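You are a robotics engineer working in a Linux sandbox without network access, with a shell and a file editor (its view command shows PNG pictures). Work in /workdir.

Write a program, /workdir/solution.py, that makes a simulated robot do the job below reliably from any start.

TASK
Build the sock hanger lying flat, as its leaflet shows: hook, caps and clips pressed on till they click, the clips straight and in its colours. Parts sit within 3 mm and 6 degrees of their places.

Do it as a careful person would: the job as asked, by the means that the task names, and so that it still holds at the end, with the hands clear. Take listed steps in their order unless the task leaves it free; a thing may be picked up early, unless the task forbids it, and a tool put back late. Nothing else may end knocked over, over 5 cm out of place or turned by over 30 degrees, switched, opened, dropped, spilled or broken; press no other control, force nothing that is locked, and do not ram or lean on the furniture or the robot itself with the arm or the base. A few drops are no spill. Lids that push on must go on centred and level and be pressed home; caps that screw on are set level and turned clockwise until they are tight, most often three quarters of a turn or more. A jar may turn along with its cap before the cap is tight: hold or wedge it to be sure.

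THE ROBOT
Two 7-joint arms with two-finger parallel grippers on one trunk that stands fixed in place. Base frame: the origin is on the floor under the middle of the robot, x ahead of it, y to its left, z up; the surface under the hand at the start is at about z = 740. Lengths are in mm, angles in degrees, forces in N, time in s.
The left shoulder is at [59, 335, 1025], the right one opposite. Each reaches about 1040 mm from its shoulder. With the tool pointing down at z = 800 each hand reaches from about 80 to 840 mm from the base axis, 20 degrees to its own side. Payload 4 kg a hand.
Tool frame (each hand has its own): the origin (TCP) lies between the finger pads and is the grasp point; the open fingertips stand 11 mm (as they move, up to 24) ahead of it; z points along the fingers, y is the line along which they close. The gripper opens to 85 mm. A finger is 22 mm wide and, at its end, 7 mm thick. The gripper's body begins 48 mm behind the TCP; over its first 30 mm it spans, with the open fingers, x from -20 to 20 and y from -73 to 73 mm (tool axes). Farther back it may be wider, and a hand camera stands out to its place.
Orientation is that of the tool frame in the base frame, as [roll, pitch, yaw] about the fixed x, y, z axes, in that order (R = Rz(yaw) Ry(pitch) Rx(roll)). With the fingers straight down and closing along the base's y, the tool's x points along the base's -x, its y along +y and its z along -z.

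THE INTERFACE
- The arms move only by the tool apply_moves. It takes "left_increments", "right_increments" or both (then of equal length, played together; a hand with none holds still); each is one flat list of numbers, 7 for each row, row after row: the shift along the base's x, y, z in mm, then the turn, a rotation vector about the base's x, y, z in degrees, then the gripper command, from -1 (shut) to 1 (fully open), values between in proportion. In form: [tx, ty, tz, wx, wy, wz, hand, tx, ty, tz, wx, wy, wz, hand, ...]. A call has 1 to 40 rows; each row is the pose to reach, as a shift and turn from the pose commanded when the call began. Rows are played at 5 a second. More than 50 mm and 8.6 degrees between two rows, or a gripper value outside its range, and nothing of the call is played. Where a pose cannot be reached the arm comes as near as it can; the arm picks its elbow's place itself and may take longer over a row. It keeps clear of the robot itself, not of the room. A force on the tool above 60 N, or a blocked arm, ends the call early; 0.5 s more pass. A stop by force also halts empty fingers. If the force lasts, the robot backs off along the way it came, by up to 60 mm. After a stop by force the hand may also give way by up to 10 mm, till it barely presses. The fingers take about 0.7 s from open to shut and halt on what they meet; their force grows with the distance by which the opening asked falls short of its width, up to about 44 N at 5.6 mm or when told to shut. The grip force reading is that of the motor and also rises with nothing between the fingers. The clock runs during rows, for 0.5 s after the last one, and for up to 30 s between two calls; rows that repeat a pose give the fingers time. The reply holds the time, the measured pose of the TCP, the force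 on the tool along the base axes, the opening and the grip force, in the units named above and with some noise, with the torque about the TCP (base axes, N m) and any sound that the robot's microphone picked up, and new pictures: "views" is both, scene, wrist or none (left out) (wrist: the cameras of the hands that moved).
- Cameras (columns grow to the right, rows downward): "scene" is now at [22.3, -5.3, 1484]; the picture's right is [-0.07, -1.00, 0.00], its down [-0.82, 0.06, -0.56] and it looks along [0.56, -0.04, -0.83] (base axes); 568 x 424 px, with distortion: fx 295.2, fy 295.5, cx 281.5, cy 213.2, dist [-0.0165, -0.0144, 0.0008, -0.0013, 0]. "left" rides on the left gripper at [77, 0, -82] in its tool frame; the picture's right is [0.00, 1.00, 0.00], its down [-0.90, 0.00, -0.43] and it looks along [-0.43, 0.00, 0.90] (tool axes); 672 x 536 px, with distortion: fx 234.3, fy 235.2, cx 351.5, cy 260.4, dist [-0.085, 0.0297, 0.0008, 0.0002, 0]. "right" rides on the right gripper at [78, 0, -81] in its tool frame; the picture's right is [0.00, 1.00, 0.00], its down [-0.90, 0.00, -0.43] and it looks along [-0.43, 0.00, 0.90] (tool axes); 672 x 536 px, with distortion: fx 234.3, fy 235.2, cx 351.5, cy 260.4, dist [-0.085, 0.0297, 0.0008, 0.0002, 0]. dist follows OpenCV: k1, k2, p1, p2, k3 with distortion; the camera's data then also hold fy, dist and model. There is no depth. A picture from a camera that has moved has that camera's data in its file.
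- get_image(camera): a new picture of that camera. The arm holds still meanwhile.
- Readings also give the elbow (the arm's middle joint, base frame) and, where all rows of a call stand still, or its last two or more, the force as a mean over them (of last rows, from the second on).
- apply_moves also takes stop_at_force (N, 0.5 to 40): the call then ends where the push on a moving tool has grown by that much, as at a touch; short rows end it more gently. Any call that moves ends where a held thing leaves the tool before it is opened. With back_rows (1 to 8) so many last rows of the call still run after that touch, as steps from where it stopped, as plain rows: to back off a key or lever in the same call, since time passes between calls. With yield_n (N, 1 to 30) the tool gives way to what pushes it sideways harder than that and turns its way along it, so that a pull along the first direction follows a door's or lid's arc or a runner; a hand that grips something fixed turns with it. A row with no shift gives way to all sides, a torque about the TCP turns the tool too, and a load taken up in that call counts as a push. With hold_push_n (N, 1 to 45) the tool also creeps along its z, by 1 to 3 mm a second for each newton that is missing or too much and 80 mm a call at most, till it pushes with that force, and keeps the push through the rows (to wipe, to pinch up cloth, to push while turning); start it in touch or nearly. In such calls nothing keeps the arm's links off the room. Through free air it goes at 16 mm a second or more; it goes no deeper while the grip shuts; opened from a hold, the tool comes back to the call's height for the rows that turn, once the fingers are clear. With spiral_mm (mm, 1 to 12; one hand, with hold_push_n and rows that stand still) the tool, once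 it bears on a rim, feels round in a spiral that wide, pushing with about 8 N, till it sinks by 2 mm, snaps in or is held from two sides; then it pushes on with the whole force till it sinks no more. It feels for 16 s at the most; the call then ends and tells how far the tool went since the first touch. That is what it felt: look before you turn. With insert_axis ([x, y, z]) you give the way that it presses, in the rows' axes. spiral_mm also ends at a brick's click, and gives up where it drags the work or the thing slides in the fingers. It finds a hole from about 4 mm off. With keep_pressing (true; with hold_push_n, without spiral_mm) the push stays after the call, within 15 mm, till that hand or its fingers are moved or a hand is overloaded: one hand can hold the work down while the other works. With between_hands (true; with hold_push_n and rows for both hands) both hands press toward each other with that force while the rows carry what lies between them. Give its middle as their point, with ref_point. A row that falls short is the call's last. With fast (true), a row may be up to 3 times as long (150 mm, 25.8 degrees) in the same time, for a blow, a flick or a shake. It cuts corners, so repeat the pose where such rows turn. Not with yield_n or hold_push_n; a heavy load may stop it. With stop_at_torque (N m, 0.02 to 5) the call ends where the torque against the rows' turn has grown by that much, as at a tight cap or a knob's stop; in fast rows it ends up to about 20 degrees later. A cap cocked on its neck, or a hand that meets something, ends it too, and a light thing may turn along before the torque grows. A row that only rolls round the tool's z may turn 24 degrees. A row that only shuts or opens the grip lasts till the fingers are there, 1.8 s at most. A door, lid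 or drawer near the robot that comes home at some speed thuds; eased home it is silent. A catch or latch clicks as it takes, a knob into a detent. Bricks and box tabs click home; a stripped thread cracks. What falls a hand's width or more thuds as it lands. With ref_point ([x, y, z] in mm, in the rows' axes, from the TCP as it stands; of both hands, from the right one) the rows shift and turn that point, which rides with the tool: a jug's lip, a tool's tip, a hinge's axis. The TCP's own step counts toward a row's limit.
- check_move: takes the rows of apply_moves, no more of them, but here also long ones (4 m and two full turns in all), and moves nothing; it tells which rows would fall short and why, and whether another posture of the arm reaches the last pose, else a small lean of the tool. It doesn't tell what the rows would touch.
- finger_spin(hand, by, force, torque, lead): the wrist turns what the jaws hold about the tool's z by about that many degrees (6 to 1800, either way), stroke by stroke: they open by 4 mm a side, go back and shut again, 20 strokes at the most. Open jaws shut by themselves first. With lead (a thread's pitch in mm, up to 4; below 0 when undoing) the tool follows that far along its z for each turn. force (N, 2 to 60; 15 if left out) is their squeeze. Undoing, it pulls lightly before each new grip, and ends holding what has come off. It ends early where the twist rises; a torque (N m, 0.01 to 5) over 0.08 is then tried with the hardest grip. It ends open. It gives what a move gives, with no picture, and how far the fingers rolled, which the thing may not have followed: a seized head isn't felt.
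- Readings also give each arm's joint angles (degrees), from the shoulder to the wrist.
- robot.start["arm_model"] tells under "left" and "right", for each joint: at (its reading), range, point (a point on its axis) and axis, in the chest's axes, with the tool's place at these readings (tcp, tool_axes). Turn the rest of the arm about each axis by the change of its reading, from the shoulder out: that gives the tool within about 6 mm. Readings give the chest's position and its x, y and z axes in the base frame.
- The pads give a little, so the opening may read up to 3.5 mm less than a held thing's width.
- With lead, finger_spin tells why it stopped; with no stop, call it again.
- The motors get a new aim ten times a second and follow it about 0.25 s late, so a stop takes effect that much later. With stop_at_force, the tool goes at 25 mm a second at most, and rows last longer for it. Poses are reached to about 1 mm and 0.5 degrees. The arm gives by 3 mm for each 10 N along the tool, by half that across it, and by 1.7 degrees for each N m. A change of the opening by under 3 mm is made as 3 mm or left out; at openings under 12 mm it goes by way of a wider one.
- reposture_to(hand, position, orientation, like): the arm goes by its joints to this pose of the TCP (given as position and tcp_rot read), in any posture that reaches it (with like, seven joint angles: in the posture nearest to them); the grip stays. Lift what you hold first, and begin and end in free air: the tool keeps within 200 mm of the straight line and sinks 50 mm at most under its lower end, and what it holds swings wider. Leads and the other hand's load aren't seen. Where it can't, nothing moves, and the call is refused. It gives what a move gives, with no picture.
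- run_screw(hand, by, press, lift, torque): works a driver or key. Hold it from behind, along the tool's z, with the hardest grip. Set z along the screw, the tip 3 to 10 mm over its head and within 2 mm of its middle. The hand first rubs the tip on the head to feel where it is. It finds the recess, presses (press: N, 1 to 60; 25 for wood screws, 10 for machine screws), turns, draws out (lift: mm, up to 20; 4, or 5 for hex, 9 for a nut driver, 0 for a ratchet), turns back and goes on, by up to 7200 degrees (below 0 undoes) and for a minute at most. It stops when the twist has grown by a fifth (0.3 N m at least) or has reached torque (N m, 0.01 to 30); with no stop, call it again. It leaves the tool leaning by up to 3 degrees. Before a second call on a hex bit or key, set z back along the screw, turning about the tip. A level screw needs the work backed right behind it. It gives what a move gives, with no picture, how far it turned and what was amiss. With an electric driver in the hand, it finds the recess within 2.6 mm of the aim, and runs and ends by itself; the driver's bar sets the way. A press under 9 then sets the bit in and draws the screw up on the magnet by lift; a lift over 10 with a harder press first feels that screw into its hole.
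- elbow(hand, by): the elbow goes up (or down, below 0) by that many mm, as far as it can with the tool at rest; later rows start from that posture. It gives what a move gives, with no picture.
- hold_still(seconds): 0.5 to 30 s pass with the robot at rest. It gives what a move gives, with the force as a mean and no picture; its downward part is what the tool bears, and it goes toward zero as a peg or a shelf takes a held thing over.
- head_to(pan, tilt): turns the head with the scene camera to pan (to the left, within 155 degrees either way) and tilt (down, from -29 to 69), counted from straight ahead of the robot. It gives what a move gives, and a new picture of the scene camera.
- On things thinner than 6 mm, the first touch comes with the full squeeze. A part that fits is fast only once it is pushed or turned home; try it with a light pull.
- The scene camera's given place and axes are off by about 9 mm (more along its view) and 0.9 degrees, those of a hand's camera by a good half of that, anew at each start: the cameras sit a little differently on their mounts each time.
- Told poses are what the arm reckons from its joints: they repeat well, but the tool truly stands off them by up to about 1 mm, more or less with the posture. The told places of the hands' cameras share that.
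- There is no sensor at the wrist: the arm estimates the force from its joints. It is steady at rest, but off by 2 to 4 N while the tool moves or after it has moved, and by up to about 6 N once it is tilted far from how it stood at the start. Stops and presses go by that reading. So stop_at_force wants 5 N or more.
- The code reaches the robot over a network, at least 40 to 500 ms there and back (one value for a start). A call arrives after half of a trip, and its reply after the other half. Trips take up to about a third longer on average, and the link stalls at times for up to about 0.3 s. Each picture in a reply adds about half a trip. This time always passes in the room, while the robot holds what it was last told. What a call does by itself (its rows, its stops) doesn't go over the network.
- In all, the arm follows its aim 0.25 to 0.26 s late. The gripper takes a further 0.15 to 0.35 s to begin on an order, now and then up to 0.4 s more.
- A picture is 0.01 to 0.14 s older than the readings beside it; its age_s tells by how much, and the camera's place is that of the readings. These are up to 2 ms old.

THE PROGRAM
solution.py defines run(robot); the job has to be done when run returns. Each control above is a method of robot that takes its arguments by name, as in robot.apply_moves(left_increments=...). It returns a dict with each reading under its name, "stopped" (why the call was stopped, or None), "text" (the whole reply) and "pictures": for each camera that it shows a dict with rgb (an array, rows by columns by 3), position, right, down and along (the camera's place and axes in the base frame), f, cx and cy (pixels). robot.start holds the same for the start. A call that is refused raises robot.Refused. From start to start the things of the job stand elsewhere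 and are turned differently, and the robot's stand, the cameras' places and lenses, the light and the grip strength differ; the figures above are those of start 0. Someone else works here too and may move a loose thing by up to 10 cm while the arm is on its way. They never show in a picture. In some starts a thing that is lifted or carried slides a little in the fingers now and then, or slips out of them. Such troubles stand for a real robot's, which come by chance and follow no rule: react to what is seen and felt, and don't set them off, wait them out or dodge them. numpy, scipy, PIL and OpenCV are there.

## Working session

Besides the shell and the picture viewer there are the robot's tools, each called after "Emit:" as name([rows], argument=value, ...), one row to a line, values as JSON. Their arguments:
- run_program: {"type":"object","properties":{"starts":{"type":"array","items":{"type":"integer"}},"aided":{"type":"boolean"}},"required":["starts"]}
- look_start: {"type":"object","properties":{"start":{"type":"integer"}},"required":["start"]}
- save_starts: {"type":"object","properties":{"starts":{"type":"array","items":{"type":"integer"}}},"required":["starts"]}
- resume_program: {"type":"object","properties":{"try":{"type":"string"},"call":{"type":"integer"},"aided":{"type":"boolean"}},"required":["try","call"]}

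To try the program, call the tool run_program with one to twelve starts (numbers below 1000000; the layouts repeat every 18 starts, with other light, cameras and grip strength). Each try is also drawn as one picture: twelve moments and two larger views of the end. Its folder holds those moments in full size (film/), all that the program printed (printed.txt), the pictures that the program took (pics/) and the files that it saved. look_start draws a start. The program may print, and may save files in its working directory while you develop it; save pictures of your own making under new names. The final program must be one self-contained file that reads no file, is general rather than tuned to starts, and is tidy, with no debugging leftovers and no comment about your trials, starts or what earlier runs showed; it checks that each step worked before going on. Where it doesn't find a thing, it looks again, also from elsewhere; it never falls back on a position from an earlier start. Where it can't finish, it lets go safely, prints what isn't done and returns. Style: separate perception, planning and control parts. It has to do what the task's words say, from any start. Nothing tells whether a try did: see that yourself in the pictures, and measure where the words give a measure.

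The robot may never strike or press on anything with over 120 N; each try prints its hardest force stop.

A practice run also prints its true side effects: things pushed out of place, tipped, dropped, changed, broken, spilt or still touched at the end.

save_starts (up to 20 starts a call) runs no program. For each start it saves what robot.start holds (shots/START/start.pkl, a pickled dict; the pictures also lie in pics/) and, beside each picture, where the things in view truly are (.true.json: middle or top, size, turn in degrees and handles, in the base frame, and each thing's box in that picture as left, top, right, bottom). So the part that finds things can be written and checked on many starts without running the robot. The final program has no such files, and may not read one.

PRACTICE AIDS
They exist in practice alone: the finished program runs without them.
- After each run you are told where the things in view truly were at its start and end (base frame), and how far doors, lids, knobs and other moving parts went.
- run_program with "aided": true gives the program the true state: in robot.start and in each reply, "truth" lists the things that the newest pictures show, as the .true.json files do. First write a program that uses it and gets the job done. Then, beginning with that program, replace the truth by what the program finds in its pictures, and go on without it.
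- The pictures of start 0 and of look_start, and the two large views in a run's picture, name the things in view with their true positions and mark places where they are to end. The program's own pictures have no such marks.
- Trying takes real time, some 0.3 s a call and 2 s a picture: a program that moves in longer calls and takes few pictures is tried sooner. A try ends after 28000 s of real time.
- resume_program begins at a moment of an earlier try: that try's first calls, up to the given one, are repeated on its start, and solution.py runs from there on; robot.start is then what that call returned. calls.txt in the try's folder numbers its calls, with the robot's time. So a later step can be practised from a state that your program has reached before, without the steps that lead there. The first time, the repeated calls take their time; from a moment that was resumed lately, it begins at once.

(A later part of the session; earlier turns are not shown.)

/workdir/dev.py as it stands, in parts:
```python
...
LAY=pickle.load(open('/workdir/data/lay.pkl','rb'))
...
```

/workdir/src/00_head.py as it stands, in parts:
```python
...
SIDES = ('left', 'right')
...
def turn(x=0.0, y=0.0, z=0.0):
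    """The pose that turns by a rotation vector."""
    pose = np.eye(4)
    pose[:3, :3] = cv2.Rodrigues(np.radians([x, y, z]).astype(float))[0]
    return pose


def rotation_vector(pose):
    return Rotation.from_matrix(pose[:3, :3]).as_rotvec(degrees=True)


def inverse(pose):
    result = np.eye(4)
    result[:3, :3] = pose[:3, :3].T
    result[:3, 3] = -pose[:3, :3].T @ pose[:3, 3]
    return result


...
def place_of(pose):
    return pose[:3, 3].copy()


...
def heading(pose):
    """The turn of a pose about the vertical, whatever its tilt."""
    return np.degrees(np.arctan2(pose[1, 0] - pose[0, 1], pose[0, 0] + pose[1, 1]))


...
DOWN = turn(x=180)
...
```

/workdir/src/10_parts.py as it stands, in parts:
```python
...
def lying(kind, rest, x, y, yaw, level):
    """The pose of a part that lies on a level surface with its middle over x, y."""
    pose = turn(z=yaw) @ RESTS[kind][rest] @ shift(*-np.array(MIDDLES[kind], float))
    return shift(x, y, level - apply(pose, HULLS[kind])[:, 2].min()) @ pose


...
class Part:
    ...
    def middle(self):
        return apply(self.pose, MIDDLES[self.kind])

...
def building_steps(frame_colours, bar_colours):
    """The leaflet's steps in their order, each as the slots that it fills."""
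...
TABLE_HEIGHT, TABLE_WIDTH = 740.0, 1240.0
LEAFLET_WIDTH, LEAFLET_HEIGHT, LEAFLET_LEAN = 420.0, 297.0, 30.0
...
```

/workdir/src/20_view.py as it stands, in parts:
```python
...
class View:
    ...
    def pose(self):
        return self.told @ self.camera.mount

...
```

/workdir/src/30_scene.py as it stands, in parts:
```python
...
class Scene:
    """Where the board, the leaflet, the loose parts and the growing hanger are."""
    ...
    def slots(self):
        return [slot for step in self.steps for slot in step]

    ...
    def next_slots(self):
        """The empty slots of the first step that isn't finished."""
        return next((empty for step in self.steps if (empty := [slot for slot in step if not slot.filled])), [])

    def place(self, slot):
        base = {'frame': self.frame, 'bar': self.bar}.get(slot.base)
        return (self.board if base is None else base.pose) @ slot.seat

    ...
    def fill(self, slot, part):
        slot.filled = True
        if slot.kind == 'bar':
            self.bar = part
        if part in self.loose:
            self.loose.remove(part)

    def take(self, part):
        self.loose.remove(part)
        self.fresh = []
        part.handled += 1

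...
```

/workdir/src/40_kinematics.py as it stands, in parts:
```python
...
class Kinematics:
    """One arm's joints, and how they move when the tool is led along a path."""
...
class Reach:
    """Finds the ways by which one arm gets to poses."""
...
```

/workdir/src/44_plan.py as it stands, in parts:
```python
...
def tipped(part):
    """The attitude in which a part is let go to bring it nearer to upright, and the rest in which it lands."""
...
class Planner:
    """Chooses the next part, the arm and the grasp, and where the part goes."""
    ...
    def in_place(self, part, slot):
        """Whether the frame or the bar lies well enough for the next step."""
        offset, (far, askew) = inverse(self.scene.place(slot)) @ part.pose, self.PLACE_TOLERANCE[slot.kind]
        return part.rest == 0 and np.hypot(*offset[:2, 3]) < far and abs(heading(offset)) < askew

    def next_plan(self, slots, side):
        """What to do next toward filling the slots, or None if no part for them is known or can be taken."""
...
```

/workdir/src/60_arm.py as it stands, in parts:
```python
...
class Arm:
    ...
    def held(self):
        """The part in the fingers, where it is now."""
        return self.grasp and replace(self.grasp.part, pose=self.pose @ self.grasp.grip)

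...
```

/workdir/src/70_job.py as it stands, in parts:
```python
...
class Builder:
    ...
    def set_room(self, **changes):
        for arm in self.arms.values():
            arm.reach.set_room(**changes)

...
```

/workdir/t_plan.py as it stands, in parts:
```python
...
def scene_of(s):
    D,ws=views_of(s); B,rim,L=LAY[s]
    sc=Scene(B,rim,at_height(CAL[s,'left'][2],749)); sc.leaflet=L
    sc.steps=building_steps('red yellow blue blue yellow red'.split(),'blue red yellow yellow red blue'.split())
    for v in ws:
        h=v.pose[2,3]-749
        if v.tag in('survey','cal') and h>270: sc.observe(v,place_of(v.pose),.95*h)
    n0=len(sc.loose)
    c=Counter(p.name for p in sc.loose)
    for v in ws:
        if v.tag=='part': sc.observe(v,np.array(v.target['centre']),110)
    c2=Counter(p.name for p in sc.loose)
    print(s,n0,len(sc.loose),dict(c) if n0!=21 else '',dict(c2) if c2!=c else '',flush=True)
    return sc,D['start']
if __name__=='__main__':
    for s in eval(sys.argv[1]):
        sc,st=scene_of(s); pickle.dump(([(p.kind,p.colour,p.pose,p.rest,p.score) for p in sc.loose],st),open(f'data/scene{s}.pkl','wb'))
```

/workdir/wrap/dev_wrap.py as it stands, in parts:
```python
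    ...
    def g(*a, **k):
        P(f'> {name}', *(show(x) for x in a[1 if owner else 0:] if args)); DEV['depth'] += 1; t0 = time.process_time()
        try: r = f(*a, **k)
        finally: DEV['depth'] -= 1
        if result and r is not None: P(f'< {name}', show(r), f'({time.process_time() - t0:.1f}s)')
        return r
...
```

```bash
cd /workdir; cat > t_sim.py <<'EOF'
from dev import *
def ps(pose): return f'[{pose[0,3]:.0f} {pose[1,3]:.0f} {pose[2,3]:.1f} h{heading(pose):.0f}]'
def ts(pose):
    y = heading(pose @ DOWN); r = rotation_vector(turn(z=-y) @ pose @ DOWN)
    return f'[{pose[0,3]:.0f} {pose[1,3]:.0f} {pose[2,3]:.1f} y{y:.0f} p{-r[1]:.0f} r{r[0]:.0f}]'
def load(s):
    parts,st=pickle.load(open(f'data/scene{s}.pkl','rb')); B,rim,L=LAY[s]
    sc=Scene(B,rim,parts[0][2]); sc.leaflet=L
    sc.steps=building_steps('red yellow blue blue yellow red'.split(),'blue red yellow yellow red blue'.split())
    sc.loose+=[Part(*p) for p in parts[1:]]
    R={side:Reach(Kinematics(st,side),side) for side in SIDES}
    for a,b in (SIDES,SIDES[::-1]): R[a].set_room(middle=B[1,3],half_width=TABLE_WIDTH/2-10,leaflet=L,leaflet_width=LEAFLET_WIDTH+20)
    for a,b in (SIDES,SIDES[::-1]): R[a].set_room(other_hand=place_of(R[b].parking)+[30,0,0])
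    return sc,R
def sim(s,verbose=True):
    sc,R=load(s); pl=Planner(sc,R); side='right'; n=0; tr=0; T=0; sw=0
    while (slots:=sc.next_slots()) and n<70:
        done=False
        for part,slot in itertools.product(sc.loose,slots):
            if part.kind==slot.kind in('frame','bar') and pl.in_place(part,slot): sc.fill(slot,part); done=True; break
        if done: continue
        t0=time.time(); plan=pl.next_plan(slots,side); n+=1; T+=time.time()-t0
        if plan is None: print(s,'NO PLAN',[x.name for x in slots],[(p.name,p.rest,ps(p.pose)) for p in sc.loose if p.kind==slots[0].kind]); return
        sw+=side!=plan.side; side=plan.side; g=plan.grasp; p=g.part
        if verbose: print(f'{time.time()-t0:.1f}s',side[0],p.name,f'r{p.rest} t{p.tilt:.0f}',ps(p.pose),ts(g.tool),f'w{g.width:.0f}/{g.opening:.0f}','->',plan.slot.name if plan.slot else ps(plan.target)+ts(plan.target@inverse(g.grip)))
        sc.take(p)
        if plan.slot: p.pose=sc.place(plan.slot); sc.fill(plan.slot,p)
        else:
            tr+=1; att,rest=tipped(p); held=replace(p,pose=plan.target)
            landed=replace(held,pose=held.pose@inverse(att),rest=0)
            p.pose=lying(p.kind,rest,*held.middle[:2],landed.yaw,sc.level); p.rest=rest; sc.loose.append(p); sc.passed_on=p; sc.fresh=[p]
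    print(s,'done' if not slots else 'STUCK',n,'plans',tr,'transfers',sw,'switches',f'{T:.0f}s',flush=True)
if __name__=='__main__':
    ss=eval(sys.argv[1])
    for s in ss: sim(s,len(ss)<3)
EOF
export OMP_NUM_THREADS=1 OPENBLAS_NUM_THREADS=1; timeout 550 python3 t_sim.py '[1,0]'
```

```text
0.4s r red clip r0 t0 [620 159 749.0 h73] [613 135 776.4 y73 p8 r-0] w18/44 -> [642 -191 749.0 h1][616 -192 776.4 y1 p8 r-0]
0.3s l blue clip r0 t0 [574 251 749.0 h-70] [565 275 776.4 y-70 p8 r-0] w18/44 -> [612 288 749.0 h1][586 288 776.4 y1 p8 r-0]
0.3s l red clip r0 t0 [554 -36 749.0 h158] [575 -44 776.4 y-22 p8 r-0] w18/44 -> [611 348 749.0 h1][589 348 776.4 y-179 p8 r-0]
0.1s r teal hook r0 t0 [754 -164 749.0 h47] [751 -166 782.6 y47 p20 r-0] w15/31 -> the hook
0.2s r teal bar r0 t0 [509 82 749.0 h1] [514 84 776.0 y-89 p8 r-0] w27/53 -> [578 84 749.0 h1][583 86 776.0 y-89 p8 r-0]
0.5s r grey link r0 t0 [784 -316 749.0 h92] [779 -315 780.0 y-88 p8 r12] w12/38 -> [745 -286 749.0 h1][744 -286 780.5 y1 p8 r-0]
0.1s r grey link r0 t0 [745 -286 749.0 h1] [743 -286 777.3 y1 p12 r-0] w12/28 -> the right link
0.4s l grey link r0 t24 [465 427 746.6 h91] [462 429 776.5 y-89 p8 r-0] w16/42 -> [616 420 749.0 h1][618 421 779.6 y-179 p8 r-0]
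0.1s l grey link r0 t0 [616 420 749.0 h1] [614 420 777.3 y1 p12 r-0] w12/28 -> the left link
0.1s l black cap r0 t0 [774 280 749.0 h0] [772 280 776.7 y-0 p12 r-0] w16/32 -> the frame's left cap
0.2s l black cap r0 t0 [873 443 740.0 h0] [869 443 768.3 y-0 p20 r-0] w16/32 -> the frame's right cap
0.1s r black cap r0 t0 [840 -227 740.0 h0] [836 -227 768.3 y-0 p20 r-0] w16/32 -> the bar's right cap
0.1s r black cap r0 t0 [738 -336 749.0 h0] [733 -339 777.3 y30 p28 r-0] w16/32 -> the bar's left cap
0.1s r red clip r0 t0 [642 -191 749.0 h1] [615 -192 777.4 y1 p12 r-0] w19/35 -> the frame's clip 6
0.1s r blue clip r0 t0 [611 -130 749.0 h159] [636 -139 777.4 y159 p12 r-0] w19/35 -> the frame's clip 4
0.1s r yellow clip r0 t0 [648 -258 749.0 h-131] [666 -238 777.4 y-131 p12 r-0] w19/35 -> the frame's clip 5
0.1s r blue clip r0 t0 [489 -138 749.0 h170] [515 -142 777.4 y170 p12 r-0] w19/35 -> the frame's clip 3
0.1s r yellow clip r0 t0 [653 -309 749.0 h44] [634 -328 777.4 y44 p12 r-0] w19/35 -> the frame's clip 2
0.1s l red clip r0 t0 [670 315 749.0 h-69] [660 339 777.4 y-69 p12 r-0] w19/35 -> the frame's clip 1
0.1s l blue clip r0 t0 [612 288 749.0 h1] [585 288 777.4 y1 p12 r-0] w19/35 -> the bar's clip 1
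0.1s l red clip r0 t0 [611 348 749.0 h1] [585 348 777.4 y1 p12 r-0] w19/35 -> the bar's clip 2
0.1s l yellow clip r0 t0 [484 330 749.0 h79] [479 304 777.4 y79 p12 r-0] w19/35 -> the bar's clip 3
0.1s l red clip r0 t0 [531 437 749.0 h50] [514 416 777.4 y50 p12 r-0] w19/35 -> the bar's clip 5
0.1s r yellow clip r0 t0 [516 -291 749.0 h112] [526 -315 777.4 y112 p12 r-0] w19/35 -> the bar's clip 4
0.4s l blue clip r0 t11 [609 507 752.5 h-46] [592 526 776.4 y-46 p8 r-0] w20/46 -> [536 -84 749.0 h61][524 -104 776.6 y61 p-1 r-0]
0.1s l blue clip r0 t0 [536 -84 749.0 h61] [523 -107 777.4 y61 p12 r-0] w19/35 -> the bar's clip 6
1 done 26 plans 7 transfers 7 switches 4s
0.3s r red clip r0 t0 [410 72 749.0 h100] [413 50 776.4 y-80 p8 r-0] w18/44 -> [610 -255 749.0 h0][587 -255 776.4 y-180 p8 r-0]
0.3s r yellow clip r0 t0 [391 -46 749.0 h-171] [413 -43 776.4 y9 p8 r-0] w18/44 -> [610 -315 749.0 h0][587 -315 776.4 y-180 p8 r-0]
0.3s r blue clip r0 t0 [449 135 749.0 h-45] [431 153 776.4 y-45 p8 r-0] w18/44 -> [466 189 749.0 h0][440 189 776.4 y0 p8 r-0]
0.3s r teal hook r0 t13 [601 -134 755.5 h38] [602 -136 786.3 y38 p8 r-0] w15/41 -> [536 141 749.0 h0][530 140 779.4 y0 p18 r-0]
0.1s r teal hook r0 t0 [536 141 749.0 h0] [533 141 782.0 y0 p12 r-0] w15/31 -> the hook
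0.2s r teal bar r0 t0 [324 -15 749.0 h-0] [329 -17 776.0 y90 p8 r-0] w27/53 -> [394 -15 749.0 h0][398 -17 776.0 y90 p8 r-0]
0.1s r grey link r0 t0 [556 -405 749.0 h0] [555 -405 776.2 y0 p4 r-0] w12/28 -> the right link
0.5s l grey link r0 t0 [610 408 749.0 h55] [609 407 776.5 y55 p8 r-0] w12/38 -> [568 381 749.0 h-30][569 380 776.5 y150 p8 r-0]
0.1s l grey link r0 t0 [568 381 749.0 h-30] [567 381 776.2 y-30 p4 r-0] w12/28 -> the left link
0.1s l black cap r0 t0 [661 118 740.0 h0] [659 118 767.7 y-0 p12 r-0] w16/32 -> the frame's left cap
0.1s l black cap r0 t0 [605 -205 749.0 h0] [603 -204 776.7 y-30 p12 r-0] w16/32 -> the frame's right cap
0.1s r black cap r0 t0 [737 -378 740.0 h0] [737 -378 766.7 y-0 p4 r-0] w16/32 -> the bar's right cap
0.3s l black cap r1 t0 [501 446 748.0 h10] [512 449 772.0 y10 p-26 r-0] w16/26 -> [579 307 757.1 h60][569 289 773.8 y60 p50 r-0]
0.1s l black cap r0 t0 [580 309 749.0 h60] [579 309 775.7 y0 p4 r-0] w16/32 -> the bar's left cap
0.1s l blue clip r0 t0 [466 189 749.0 h0] [442 189 776.3 y0 p4 r-0] w19/35 -> the frame's clip 3
0.1s l red clip r0 t0 [462 254 749.0 h-66] [452 278 777.4 y-66 p12 r-0] w19/35 -> the frame's clip 1
0.1s l yellow clip r0 t0 [279 209 749.0 h168] [305 203 777.4 y168 p12 r-0] w19/35 -> the frame's clip 2
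0.1s l blue clip r0 t0 [275 381 749.0 h160] [300 372 777.4 y160 p12 r-0] w19/35 -> the frame's clip 4
0.1s l red clip r0 t0 [464 360 749.0 h-0] [441 360 776.3 y-0 p4 r-0] w19/35 -> the frame's clip 6
0.1s r yellow clip r0 t0 [503 -211 749.0 h65] [492 -235 777.4 y65 p12 r-0] w19/35 -> the frame's clip 5
0.1s r blue clip r0 t0 [384 -341 749.0 h-94] [386 -318 776.3 y-94 p4 r-0] w19/35 -> the bar's clip 6
0.1s r red clip r0 t0 [610 -255 749.0 h0] [586 -255 776.3 y0 p4 r-0] w19/35 -> the bar's clip 5
0.1s r yellow clip r0 t0 [610 -315 749.0 h0] [583 -315 777.4 y0 p12 r-0] w19/35 -> the bar's clip 4
0.1s r blue clip r0 t0 [266 -345 749.0 h175] [293 -348 777.4 y175 p12 r-0] w19/35 -> the bar's clip 1
0.1s r red clip r0 t0 [469 -439 749.0 h-49] [454 -422 776.3 y-49 p4 r-0] w19/35 -> the bar's clip 2
0.4s l yellow clip r2 t0 [261 -199 749.3 h103] [260 -223 772.9 y103 p-0 r-0] w14/40 -> [303 -278 759.9 h-120][302 -249 779.2 y-120 p-0 r55]
0.1s r yellow clip r0 t0 [307 -280 749.0 h-120] [320 -257 777.4 y-120 p12 r-0] w19/35 -> the bar's clip 3
0 done 27 plans 8 transfers 6 switches 4s
```

Emit:
run_program(starts=[1], aided=true)

```text
start 1: the program ran to its end; ended at 1010 s after 613 calls; force stops 0; side effects: none; picture: runs/015_start1/film.png
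truly, at the start (base frame, mm): white hanger frame middle [700.0, 85.0, 760.0], turned -89.0 degrees; teal hanger bar middle [514.0, 83.0, 760.0], turned -89.0 degrees; grey hanger link middle [765.0, 479.0, 755.0], turned 98.0 degrees; grey hanger link middle [785.0, -315.0, 755.0], turned -178.0 degrees; teal hanger hook middle [778.0, -137.0, 756.0], turned -43.0 degrees; black press cap middle [873.0, 442.0, 746.0], turned 81.0 degrees; black press cap middle [774.0, 279.0, 755.0], turned -176.0 degrees; black press cap middle [739.0, -336.0, 755.0], turned 174.0 degrees; black press cap middle [840.0, -226.0, 746.0], turned -2.0 degrees; red hanger clip middle [611.0, 128.0, 756.0], turned -17.0 degrees; yellow hanger clip middle [629.0, -333.0, 756.0], turned -46.0 degrees; blue hanger clip middle [563.0, 283.0, 756.0], turned -159.0 degrees; blue hanger clip middle [523.0, -143.0, 756.0], turned 80.0 degrees; yellow hanger clip middle [671.0, -232.0, 756.0], turned 139.0 degrees; red hanger clip middle [509.0, 410.0, 756.0], turned -40.0 degrees; blue hanger clip middle [643.0, -141.0, 756.0], turned 69.0 degrees
truly, at the end (base frame, mm): white hanger frame middle [689.0, 81.0, 760.0], turned -89.0 degrees; teal hanger bar middle [573.0, 87.0, 760.0], turned -89.0 degrees; grey hanger link middle [613.0, 234.0, 765.0], turned 87.0 degrees; grey hanger link middle [620.0, -66.0, 765.0], turned -93.0 degrees; teal hanger hook middle [747.0, 81.0, 756.0], turned -91.0 degrees; black press cap middle [667.0, -69.0, 770.0], turned 81.0 degrees; black press cap middle [660.0, 231.0, 770.0], turned -175.0 degrees; black press cap middle [565.0, 237.0, 770.0], turned 144.0 degrees; black press cap middle [572.0, -63.0, 770.0], turned 0.0 degrees; red hanger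 clip middle [633.0, -35.0, 756.0], turned -89.0 degrees; yellow hanger clip middle [596.0, -120.0, 756.0], turned -89.0 degrees; blue hanger clip middle [532.0, 202.0, 756.0], turned -91.0 degrees; blue hanger clip middle [629.0, 103.0, 756.0], turned -89.0 degrees; yellow hanger clip middle [632.0, 11.0, 756.0], turned -89.0 degrees; red hanger clip middle [509.0, 410.0, 756.0], turned -40.0 degrees; blue hanger clip middle [630.0, 57.0, 756.0], turned -89.0 degrees
Trouble: the right arm was stopped: stopped in row 6 (right hand): the held thing left the tool; the commanded pose is now the measured one
Trouble: the frame's clip 2 didn't click
Trouble: the frame's clip 2 didn't click
Trouble: the left arm was stopped: stopped in row 6 (left hand): the held thing left the tool; the commanded pose is now the measured one
Trouble: the work has moved
Stopped: too much went wrong
Not done: the bar's clip 2, the bar's clip 3, the bar's clip 4, the bar's clip 5, the bar's clip 6
```

View /workdir/runs/015_start1/film.png

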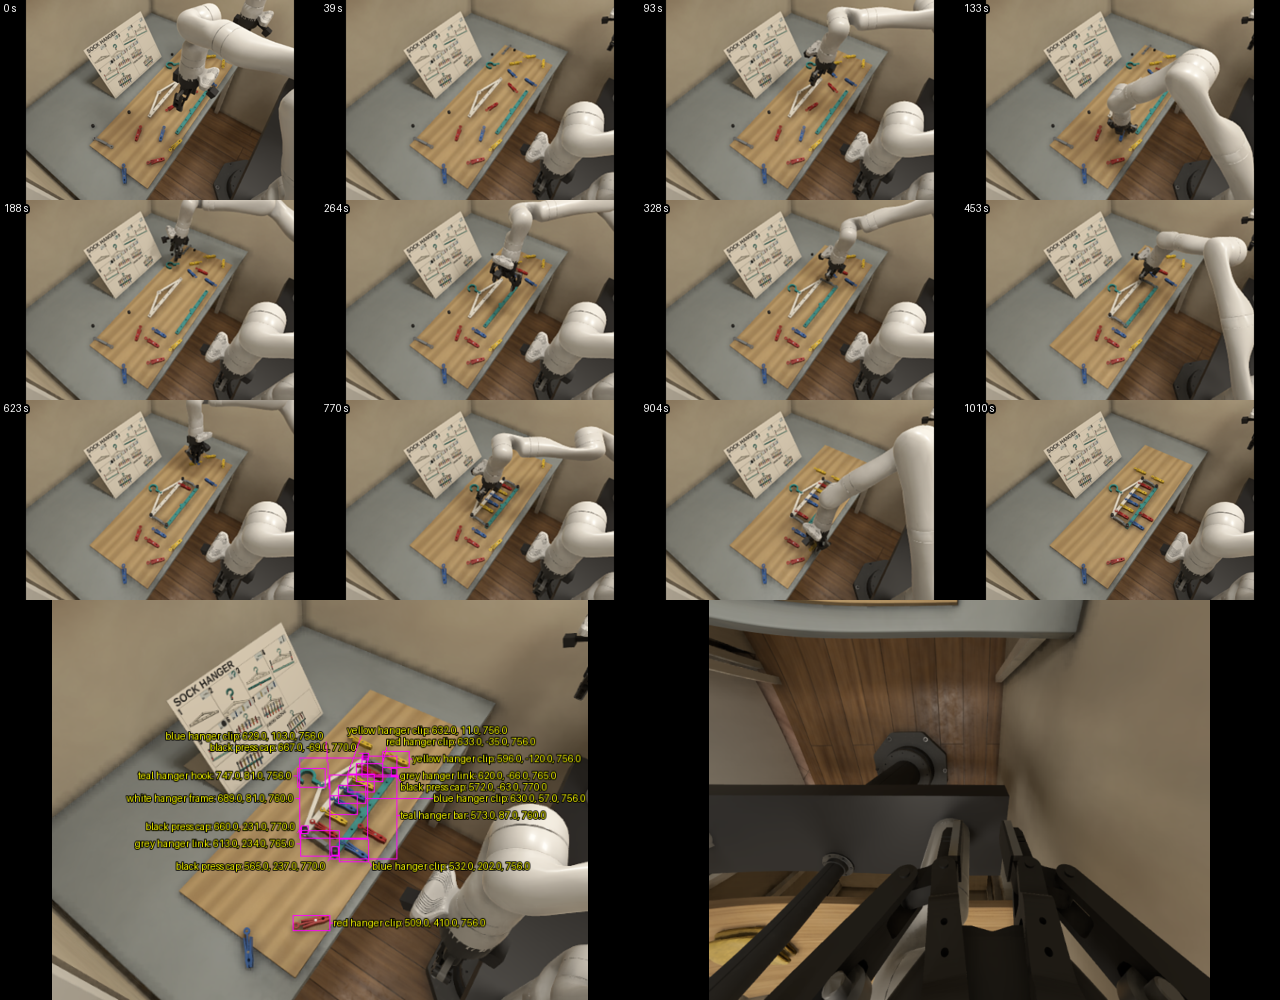

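```bash
cd /workdir; cat /tmp/plan.out | cut -c1-250; wc runs/015_start1/log.txt; head -230 runs/015_start1/log.txt | cut -c1-210
```

```text
2 21 21  
3 21 21  
4 21 21  
5 21 21  
6 21 21  
7 21 21  
8 20 21 {'white frame': 1, 'red clip': 4, 'yellow clip': 4, 'blue clip': 4, 'teal bar': 1, 'black cap': 4, 'grey link': 1, 'teal hook': 1} {'white frame': 1, 'red clip': 4, 'yellow clip': 4, 'blue clip': 4, 'teal bar': 1, 'black cap': 4, 'grey link':
9 20 21 {'white frame': 1, 'red clip': 4, 'yellow clip': 4, 'blue clip': 4, 'teal bar': 1, 'grey link': 1, 'black cap': 4, 'teal hook': 1} {'white frame': 1, 'red clip': 4, 'yellow clip': 4, 'blue clip': 4, 'teal bar': 1, 'grey link': 2, 'black cap':
10 21 21  
11 21 21  
12 21 21  
13 21 21  
14 21 21  
15 21 21  
16 22 22 {'white frame': 1, 'red clip': 4, 'yellow clip': 4, 'blue clip': 4, 'teal bar': 1, 'grey link': 2, 'black cap': 5, 'teal hook': 1} 
17 21 21  
 1170 14885 85040 runs/015_start1/log.txt
> find_workplace
  #1 5s l 22 [392.5 277.3 1007.9 y-21.5 p17.6 r0.2] F [-1.2 -0.3 -0.9] w85.2   
  #2 6s l 4 [379.6 280.6 999.6 y0.2 p20.0 r-0.0] F [-0.2  0.1  0.8] w85.2   
  #3 picture 004_left
  #4 12s r 22 [387.0 -261.7 1008.7 y21.6 p17.5 r-0.0] F [-0.9  0.3  0.7] w85.2   
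  #5 13s r 4 [380.5 -280.1 1000.1 y0.1 p20.1 r-0.1] F [ 1.4 -0.5 -1.1] w85.2   
  #6 picture 007_right
< find_workplace <<run_path>.Scene object at 0x7f42c58c2ba0> (0.7s)
#7 15s r 5 [249.3 -387.3 1000.1 y-0.1 p0.3 r0.1] F [ 0.4 -1.2  0.7] w85.2   
> survey
  #8 17s l 5 [539.4 362.0 996.7 y-0.1 p-0.2 r0.0] F [-0.7 -0.9  0.8] w85.2   
  #9 picture 010_left
  #10 18s l 4 [662.4 361.8 981.1 y-0.1 p15.0 r0.1] F [-1.6  0.3  0.1] w85.2   
  #11 picture 012_left
  #12 20s l 2 [661.8 363.1 980.2 y0.0 p15.1 r0.1] F [-1.4  0.2  0.3] w85.2   
  #13 22s l reposture_to [661.9 363.3 980.6 y0.0 p14.9 r0.2] F [-0.7 -0.4  0.1] w85.2   
  #14 24s l 11 [680.5 141.2 915.0 y-70.1 p10.2 r-0.1] F [-0.7  0.3  0.3] w85.2   
  #15 picture 016_left
  #16 29s l 18 [669.0 31.2 914.4 y60.2 p10.1 r-0.2] F [-1.5 -0.4  0.7] w85.2   
  #17 picture 018_left
  #18 32s l 12 [642.5 141.3 872.6 y-2.5 p10.3 r-24.4] F [-1.  -0.5 -0.9] w85.2   
  #19 picture 020_left
  #20 34s l 5 [638.5 83.6 825.2 y0.3 p10.1 r-0.1] F [-1.1  0.5  0.7] w85.2   
  #21 picture 022_left
  #22 35s l 5 [639.9 84.6 964.9 y-0.3 p10.1 r0.2] F [-1.6 -0.2  0.7] w85.2   
  #23 picture 024_left
  > calibrate
  < calibrate ([674.1 85.5 748.6 h0.7 t0.0], 0.95) (0.4s)
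< survey (view10, view12, view16, view18, view20, view22, view24) (0.6s)
#24 39s l 13 [249.5 399.3 999.4 y0.0 p-0.1 r-0.1] F [-0.4 -0.1  0.6] w85.2   
> survey
  #25 42s r 9 [542.1 -197.1 996.7 y-0.1 p-0.3 r0.1] F [0.  0.2 0. ] w85.2   
  #26 picture 027_right
  #27 43s r 4 [666.2 -198.7 980.0 y0.0 p14.6 r-0.4] F [-0.4  1.5  0.7] w85.2   
  #28 picture 029_right
  #29 46s r 11 [677.8 28.8 914.8 y69.8 p10.2 r0.2] F [ 3.  -1.3 -0.1] w85.2   
  #30 picture 031_right
  #31 51s r 19 [645.5 123.9 912.7 y-60.9 p9.2 r10.2] F [ 0.6  0.7 -0.8] w85.2   
  #32 picture 033_right
  #33 54s r 11 [640.2 29.1 871.8 y2.5 p10.4 r24.4] F [ 0.3  0.2 -0.1] w85.2   
  #34 picture 035_right
  #35 56s r 5 [636.9 85.8 824.6 y0.0 p10.3 r0.2] F [2.1 0.5 0.3] w85.2   
  #36 picture 037_right
  #37 59s r 5 [637.6 85.3 963.7 y0.0 p10.1 r0.1] F [ 0.7 -0.4  1. ] w85.2   
  #38 picture 039_right
  > calibrate
  < calibrate ([674.4 84.5 748.8 h0.7 t0.0], 0.97) (0.4s)
< survey (view27, view29, view31, view33, view35, view37, view39) (1.2s)
> read_leaflet
  #39 62s r 4 [706.2 87.2 896.0 y-0.0 p18.0 r-0.2] F [-0.4  0.8  0.5] w85.2   
  #40 picture 041_right
  observe view41 [834.49  87.07 749.59] 250 (1.8s)
     new red clip r0 [619.9 160.4 749.6 h73.0 t0.0] s0.93
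     new teal hook r0 [753.6 -164.2 749.6 h46.8 t0.0] s0.88
     new black cap r0 [774.2 279.6 749.6 h0.0 t0.0] s0.99
  #41 66s r 5 [784.5 -54.7 826.1 y-1.9 p19.7 r0.2] F [0.9 0.3 1.6] w85.2   
  #42 picture 043_right
< read_leaflet ((red, yellow, blue, blue, yellow, red), (blue, red, yellow, yellow, red, blue)) (3.2s)
observe view10 [ 611.43  363.25 1075.23] 309 (2.8s)
   new red clip r0 [531.0 437.0 749.6 h49.8 t0.0] s0.86
   new red clip r0 [669.6 315.4 749.6 h-69.1 t0.0] s0.87
   new yellow clip r0 [484.5 331.7 749.6 h78.9 t0.0] s0.74
   new blue clip r0 [574.3 251.1 749.6 h-68.7 t0.0] s0.78
   new blue clip r0 [609.2 507.0 753.1 h-46.3 t10.9] s0.84
   new teal bar r0 [508.8 82.3 749.6 h0.7 t0.0] s0.90
observe view12 [ 710.98  363.26 1075.59] 310 (2.7s)
   new grey link r0 [766.0 479.8 749.6 h8.6 t0.0] s0.77
   new black cap r0 [872.9 442.9 740.6 h0.0 t0.0] s0.99
observe view24 [ 696.65   85.28 1055.  ] 290 (3.0s)
   new red clip r0 [553.7 -35.1 749.6 h158.3 t0.0] s0.93
   new yellow clip r0 [648.8 -257.1 749.6 h-130.7 t0.0] s0.90
   new blue clip r0 [610.8 -128.5 749.6 h159.3 t0.0] s0.87
observe view27 [ 624.87 -190.24 1081.39] 315 (3.2s)
   new yellow clip r0 [516.7 -291.2 749.6 h110.4 t0.0] s0.80
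   new yellow clip r0 [653.6 -309.8 749.6 h44.4 t0.0] s0.84
   new blue clip r0 [488.7 -137.1 749.6 h170.3 t0.0] s0.83
   new black cap r0 [739.1 -336.9 749.6 h0.0 t0.0] s0.99
observe view29 [ 724.4  -190.38 1083.06] 317 (3.4s)
   new grey link r0 [785.2 -315.5 749.6 h92.2 t0.0] s0.80
   new black cap r0 [840.1 -226.1 740.6 h0.0 t0.0] s0.99
observe view39 [ 703.78   92.98 1062.02] 297 (3.4s)
> look_at white frame r0 [674.4 84.5 749.6 h0.7 t0.0] s0.00 90.70
  > review
    #43 88s r 7 [612.6 84.3 943.1 y-0.0 p10.1 r-0.1] F [-0.2 -0.5 -1.5] w85.2   
    #44 picture 045_right
    track frame 0.99 [674.5 85.0 749.6 h0.7 t0.0] moved [0.1 0.4 0.0 h0.0 t0.0]
    track frame 0.99 [674.5 85.0 749.6 h0.7 t0.0] moved [-0.0 -0.0 0.0 h0.0 t0.0]
    observe view45 [634.4   84.04 749.59] 240 (2.7s)
       fresh red clip r0 [620.5 160.6 749.6 h72.5 t0.0] s0.85 moved [0.03 0.09 0.  ]
  < review view45 (2.8s)
> fill <the frame> white frame r0 [674.5 85.0 749.6 h0.7 t0.0] s0.00
> next_plan
< next_plan Plan(right G(red clip r0 [620.5 160.6 749.6 h72.5 t0.0] s0.85 tool[612.8 136.3 777.0 y72.5 p8.0 r-0.0] w18.0 o44.0) -> [641.9 -191.3 749.6 h0.7 t0.0]) (0.3s)
> look_at red clip r0 [620.5 160.6 749.6 h72.5 t0.0] s0.85 72.45
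  #45 92s r 2 [612.7 84.2 942.8 y-0.0 p10.1 r-0.1] F [-0.2 -0.4 -1.1] w85.2   
  #46 93s r reposture_to [612.3 84.4 943.1 y-0.0 p10.1 r-0.1] F [1.5 0.  1.8] w85.2   
  #47 96s r 11 [605.6 110.4 839.3 y72.5 p12.1 r0.1] F [0.1 1.1 0.7] w85.2   
  #48 picture 049_right
  observe view49 [607.85 120.55 756.59] 110 (1.5s)
     fresh red clip r0 [620.8 160.2 749.6 h72.8 t0.0] s0.79 moved [ 0.28 -0.39  0.  ]
> next_plan
< next_plan Plan(right G(red clip r0 [620.8 160.2 749.6 h72.8 t0.0] s0.79 tool[613.3 135.9 777.0 y72.8 p8.0 r-0.0] w18.0 o44.0) -> [641.9 -191.3 749.6 h0.7 t0.0]) (0.2s)
> pick G(red clip r0 [620.8 160.2 749.6 h72.8 t0.0] s0.79 tool[613.3 135.9 777.0 y72.8 p8.0 r-0.0] w18.0 o44.0)
  #49 100s r 5 [612.7 136.2 801.3 y73.0 p7.9 r-0.1] F [0.4 0.  0.2] w43.9   
  #50 101s r 2 [613.0 135.3 799.9 y72.5 p7.9 r-0.0] F [-1.1  0.3  0. ] w43.9   
  #51 102s r 5 [613.4 136.7 801.7 y73.0 p7.9 r-0.0] F [-0.1 -0.3 -0.4] w43.9   
  #52 104s r 5 [613.8 135.6 800.7 y73.0 p7.9 r-0.0] F [ 0.8  0.2 -0.2] w43.9   
  #53 106s r 7 [613.3 135.5 776.8 y72.7 p8.3 r0.1] F [2.2 0.  0.1] w43.9 {'stop_at_force': 10}  
  #54 107s r 1 [613.3 135.6 777.0 y72.7 p8.3 r0.1] F [2.1 0.  0.1] w18.5   
  #55 109s r 6 [613.0 136.2 818.9 y72.7 p8.3 r0.1] F [ 0.6 -1.4 -0.4] w18.5   
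> lay_down [641.9 -191.3 749.6 h0.7 t0.0]
  #56 112s r 11 [616.3 -192.4 819.1 y0.6 p8.3 r0.1] F [ 0.9 -0.3  0.6] w18.5   
  #57 picture 058_right
  held red clip r0 [641.3 -192.1 791.1 h0.5 t0.1] s0.86 moved [-0.72 -0.04 -0.62] [ 0.06  0.12 -0.21]
  observe view58 [ 599.93 -191.87  756.59] 100 (1.1s)
  #58 114s r 2 [616.7 -191.4 799.5 y0.7 p8.3 r0.1] F [ 0.  -0.5  0.4] w18.5   
  #59 116s r 7 [616.9 -191.5 778.1 y0.7 p8.3 r0.1] F [ 0.6  0.1 -0.9] w18.5 {'stop_at_force': 8}  
  > let_go
    #60 117s r 1 [616.9 -191.3 778.2 y0.7 p8.6 r-0.3] F [ 0.3  0.6 -0.3] w27.6   
    #61 119s r 6 [617.2 -191.8 816.8 y0.7 p8.6 r-0.3] F [-0.5  0.7  0.2] w27.6   
> next_plan
< next_plan Plan(left G(blue clip r0 [573.8 251.9 749.6 h-69.7 t0.0] s0.83 tool[564.9 275.8 777.0 y-69.7 p8.0 r-0.0] w18.0 o44.0) -> [612.0 288.3 749.6 h0.7 t0.0]) (0.3s)
#62 122s r 12 [249.5 -387.2 999.7 y-0.0 p-0.1 r0.3] F [ 0.6 -0.3  0.7] w27.6   
> look_at blue clip r0 [573.8 251.9 749.6 h-69.7 t0.0] s0.83 -69.70
  #63 126s l 12 [556.2 301.8 838.5 y-69.7 p11.9 r-0.0] F [-1.4  0.9 -0.1] w85.2   
  #64 picture 065_left
  observe view65 [559.21 291.26 756.59] 110 (2.1s)
     fresh blue clip r0 [574.4 251.3 749.6 h-69.6 t0.0] s0.89 moved [ 0.64 -0.6   0.  ]
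> next_plan
< next_plan Plan(left G(blue clip r0 [574.4 251.3 749.6 h-69.6 t0.0] s0.89 tool[565.5 275.1 777.0 y-69.6 p8.0 r-0.0] w18.0 o44.0) -> [612.0 288.3 749.6 h0.7 t0.0]) (0.3s)
> pick G(blue clip r0 [574.4 251.3 749.6 h-69.6 t0.0] s0.89 tool[565.5 275.1 777.0 y-69.6 p8.0 r-0.0] w18.0 o44.0)
  #65 130s l 5 [565.7 275.1 802.1 y-69.4 p8.0 r-0.1] F [-1.2  0.4  0.2] w44.5   
  #66 130s l 2 [565.3 275.1 800.8 y-69.4 p8.0 r-0.1] F [-1.3  0.6  0.1] w44.5   
  #67 132s l 7 [565.4 274.9 776.5 y-69.4 p8.0 r-0.1] F [-1.3  1.2  1.2] w44.5 {'stop_at_force': 10}  
  #68 134s l 1 [565.5 274.9 776.8 y-69.8 p8.0 r-0.1] F [-1.5  1.   1. ] w18.5   
  #69 136s l 6 [565.1 275.2 818.9 y-69.8 p8.0 r-0.1] F [-1.2  0.8 -0.3] w18.5   
> lay_down [612.0 288.3 749.6 h0.7 t0.0]
  #70 138s l 10 [586.7 287.6 819.1 y0.5 p7.9 r0.2] F [-1.4 -0.5  0.5] w18.5   
  #71 picture 072_left
  held blue clip r0 [611.8 288.1 791.9 h0.8 t0.2] s0.82 moved [-0.12  0.07  0.05] [-0.08 -0.19  0.04]
  observe view72 [569.98 287.8  756.59] 100 (0.9s)
  #72 140s l 2 [587.3 288.2 798.4 y0.4 p7.9 r-0.2] F [-2.2  0.6  0.1] w18.5   
  #73 142s l 7 [587.2 287.8 776.6 y0.4 p7.9 r-0.2] F [-1.2  0.3  0.5] w18.5 {'stop_at_force': 8}  
  > let_go
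    #74 144s l 1 [587.2 287.8 776.6 y0.4 p7.9 r-0.2] F [-1.2  0.3  0.5] w27.6   
    #75 145s l 6 [586.9 288.1 816.9 y0.4 p7.9 r-0.2] F [-1.7  0.2  0.1] w27.6   
> next_plan
< next_plan Plan(left G(red clip r0 [553.6 -36.1 749.6 h158.2 t0.0] s0.93 tool[574.5 -44.5 777.0 y-21.8 p8.0 r-0.0] w18.0 o44.0) -> [611.2 348.3 749.6 h0.7 t0.0]) (0.3s)
> look_at red clip r0 [553.6 -36.1 749.6 h158.2 t0.0] s0.93 -21.78
  #76 148s l 9 [583.3 -48.6 839.4 y-21.6 p12.0 r0.4] F [-0.9  0.7  0. ] w85.2   
  #77 picture 078_left
  observe view78 [592.62 -51.71 756.59] 110 (1.6s)
     fresh red clip r0 [553.4 -35.0 749.6 h158.0 t0.0] s0.83 moved [-0.17  1.15  0.  ]
> next_plan
< next_plan Plan(left G(red clip r0 [553.4 -35.0 749.6 h158.0 t0.0] s0.83 tool[574.3 -43.4 777.0 y-22.0 p8.0 r-0.0] w18.0 o44.0) -> [611.2 348.3 749.6 h0.7 t0.0]) (0.3s)
> pick G(red clip r0 [553.4 -35.0 749.6 h158.0 t0.0] s0.83 tool[574.3 -43.4 777.0 y-22.0 p8.0 r-0.0] w18.0 o44.0)
  #78 152s l 5 [574.4 -42.6 800.8 y-22.0 p8.0 r-0.1] F [-0.8 -0.2  0.6] w44.5   
  #79 153s l 2 [573.9 -44.2 800.9 y-22.0 p8.0 r-0.1] F [-0.9 -0.6  0.5] w44.5   
  #80 154s l 5 [574.7 -43.2 801.2 y-22.0 p8.0 r-0.1] F [-0.3 -0.3  0.8] w44.5   
  #81 156s l 5 [574.6 -43.4 800.8 y-22.0 p8.0 r-0.1] F [ 0.2 -0.4  0.6] w44.5   
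  #82 158s l 7 [573.7 -43.1 776.5 y-22.0 p8.0 r-0.1] F [-1.3 -0.1  0.4] w44.5 {'stop_at_force': 10}  
  #83 159s l 1 [573.8 -43.2 776.9 y-22.0 p8.0 r-0.1] F [-1.4 -0.1  0.4] w18.5   
  #84 161s l 6 [573.8 -43.1 819.0 y-22.0 p7.8 r0.1] F [-1.8 -0.1 -0.7] w18.5   
> lay_down [611.2 348.3 749.6 h0.7 t0.0]
  #85 162s l 3 [573.8 -43.5 879.7 y-22.0 p7.8 r0.1] F [-2.3 -0.3 -0.4] w18.5   
  #86 164s l reposture_to [573.7 -43.4 879.3 y-22.0 p7.7 r-0.0] F [-1.8 -0.2 -0.2] w18.5   
  #87 169s l 21 [586.4 272.1 830.7 y141.7 p8.0 r-0.0] F [-1.5  0.3  0.8] w18.5   
  #88 171s l 6 [589.2 348.2 819.6 y-179.5 p8.2 r0.1] F [-1.5  0.8 -0.2] w18.5   
  #89 picture 090_left
  held red clip r0 [611.2 348.2 793.1 h0.3 t3.2] s0.81 moved [ 0.12 -0.1   0.86] [-0.03 -3.43 -0.26]
  observe view90 [569.23 347.79 756.59] 100 (1.4s)
  #90 173s l 2 [590.3 347.9 798.6 y-178.9 p11.4 r-0.1] F [-0.8  0.7  0.4] w18.5   
  #91 175s l 7 [591.1 348.0 777.6 y-178.9 p11.4 r-0.1] F [-1.5 -0.3  0.1] w18.5 {'stop_at_force': 8}  
  > let_go
    #92 176s l 1 [591.2 348.0 777.7 y-178.9 p11.4 r-0.1] F [-1.5 -0.4  0.2] w27.6   
    #93 178s l 6 [592.1 348.2 817.6 y-178.9 p11.4 r-0.1] F [-0.4  0.5 -0.1] w27.6   
> next_plan
< next_plan Plan(right G(teal hook r0 [754.1 -163.7 749.6 h46.9 t0.0] s0.87 tool[751.4 -166.6 783.2 y46.9 p20.0 r-0.0] w15.0 o31.0) -> <the hook>) (0.1s)
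#94 183s l 22 [290.4 393.1 977.4 y21.6 p1.4 r-0.2] F [-1.   0.4  0.5] w27.6   
#95 185s l 4 [249.7 399.9 999.4 y-0.0 p-0.2 r-0.0] F [-0.2 -0.1 -0.2] w27.6   
> look_at teal hook r0 [754.1 -163.7 749.6 h46.9 t0.0] s0.87 46.95
  #96 188s r 15 [777.5 -139.5 838.2 y47.2 p12.0 r-0.3] F [ 1.3  0.7 -0.2] w85.2   
  #97 picture 098_right
  observe view98 [ 784.13 -131.58  756.59] 110 (1.1s)
     fresh teal hook r0 [753.4 -163.5 749.6 h46.4 t0.0] s0.85 moved [-0.65  0.22  0.  ]
> next_plan
< next_plan Plan(right G(teal hook r0 [753.4 -163.5 749.6 h46.4 t0.0] s0.85 tool[750.7 -166.4 783.2 y46.4 p20.0 r-0.0] w15.0 o31.0) -> <the hook>) (0.0s)
> pick G(teal hook r0 [753.4 -163.5 749.6 h46.4 t0.0] s0.85 tool[750.7 -166.4 783.2 y46.4 p20.0 r-0.0] w15.0 o31.0)
  #98 192s r 6 [750.6 -166.4 808.1 y46.2 p20.1 r0.1] F [ 0.5 -0.1 -0.9] w31.2   
  #99 192s r 2 [750.4 -166.3 807.1 y46.2 p20.1 r0.1] F [ 0.2 -0.5 -0.3] w31.2   
  #100 194s r 5 [751.2 -166.5 807.3 y46.7 p19.7 r0.2] F [0.  0.9 0.9] w31.2   
  #101 196s r 5 [750.1 -166.6 807.2 y46.3 p20.2 r0.1] F [1.  1.1 0.4] w31.2   
  #102 198s r 8 [750.6 -165.7 782.8 y46.3 p20.0 r-0.4] F [ 1.  -0.2  1.3] w31.2 {'stop_at_force': 10}  
  #103 199s r 1 [750.7 -165.7 783.1 y46.3 p20.1 r-0.4] F [ 0.9 -0.1  1.4] w14.8   
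  #104 201s r 6 [750.9 -166.1 824.8 y46.3 p20.0 r-0.4] F [ 1.3 -0.5  0.1] w14.8   
> mount <the hook>
  > bring_onto_pin <the hook>
    #105 204s r 10 [659.2 84.4 805.3 y0.6 p20.3 r-0.4] F [-0.6 -0.7 -1.2] w14.8   
    #106 picture 107_right
    held teal hook r0 [663.5 84.5 771.8 h1.0 t3.0] s0.70 moved [0.71 0.03 0.  ] [ 0.01 -2.82  0.29]
    track frame 0.94 [674.3 84.6 749.6 h0.7 t0.0] moved [-0.2 -0.4 0.0 h-0.0 t0.0]
    #107 206s r 5 [720.2 85.0 805.0 y0.5 p17.1 r-0.4] F [ 0.4 -0.2  1.5] w14.8   
    > thread [719.8 85.1 794.3 y0.3 p17.3 r-0.4] [719.8 85.1 783.3 y0.3 p17.3 r-0.4] 3
      #108 207s r 2 [719.2 85.5 793.8 y0.0 p17.1 r-0.4] F [1.2 1.3 0. ] w14.8   
      #109 208s r 5 [720.0 85.0 794.9 y0.5 p17.4 r-0.1] F [0.3 1.7 0.9] w14.8   
      #110 211s r 9 [720.3 85.0 785.3 y0.1 p17.5 r-0.7] F [1.  0.2 3.7] w14.8 {'stop_at_force': 8}  
    < thread True (0.0s)
  > let_go
    #111 212s r 1 [720.5 84.8 785.1 y0.1 p17.5 r-0.6] F [-0.2 -0.2  3.5] w23.7   
    #112 214s r 6 [719.8 85.1 815.9 y0.1 p17.5 r-0.7] F [ 1.2 -0.8 -0.1] w23.7   
  > press_with_fingertips <the hook> [723.0 84.9 749.6 h0.4 t0.4]
    #113 215s r 3 [720.3 84.7 879.1 y0.1 p17.5 r-0.7] F [ 1.3  1.  -0.2] w23.7   
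    #114 218s r reposture_to [720.0 84.4 879.2 y0.1 p17.5 r-0.8] F [1.5 0.6 0.6] w23.7   
    #115 219s r 3 [732.7 84.9 817.4 y0.4 p19.9 r-0.1] F [0.8 0.  0.7] w23.7   
    #116 220s r 1 [732.4 85.0 817.8 y0.4 p19.9 r-0.1] F [0.8 0.9 0.2] w0.0   
    #117 222s r 3 [732.0 85.8 801.5 y0.4 p20.4 r-0.3] F [-0.8  0.3  0.4] w0.0   
    #118 223s r 5 [732.6 85.0 801.7 y0.4 p20.4 r-0.3] F [-0.5  0.1  0.3] w0.0   
    #119 225s r 5 [732.4 84.8 801.8 y0.4 p20.4 r-0.3] F [0.4 0.7 0.6] w0.0   
    #120 228s r 12 [733.0 85.7 790.1 y0.5 p20.1 r-0.5] F [ 0.  -1.6  4.6] w0.0 {'stop_at_force': 8}  
    > press [741.14  85.58 767.86] (20, 32, 42, 50, 52) 5
      #121 230s r 5 [728.7 83.9 789.1 y-0.1 p19.4 r-0.4] F [10.1  2.5 31.2] w0.0  STOP locked; the commanded pose is now the measured one HEARD snap
    #122 231s r 3 [729.2 84.1 817.2 y-0.1 p19.5 r-0.4] F [0.1 0.1 0.1] w0.0   
  > fill <the hook> teal hook r0 [723.0 84.9 749.6 h0.4 t0.4] s0.85
  > check_seat <the hook> teal hook r0 [723.0 84.9 749.6 h0.4 t0.4] s0.85
    #123 233s r 1 [729.4 84.0 816.8 y0.0 p19.5 r-0.4] F [ 0.4 -0.1 -0.1] w85.2   
    #124 picture 125_right
    > seat_error view125 <the hook>
      track frame 0.98 [670.1 86.8 749.6 h0.1 t0.0] moved [-4.2 2.3 0.0 h-0.5 t0.0]
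    < seat_error ([0.6 -0.1 0.0 h-2.8 t0.0], 0.74) (0.1s)
> next_plan
```

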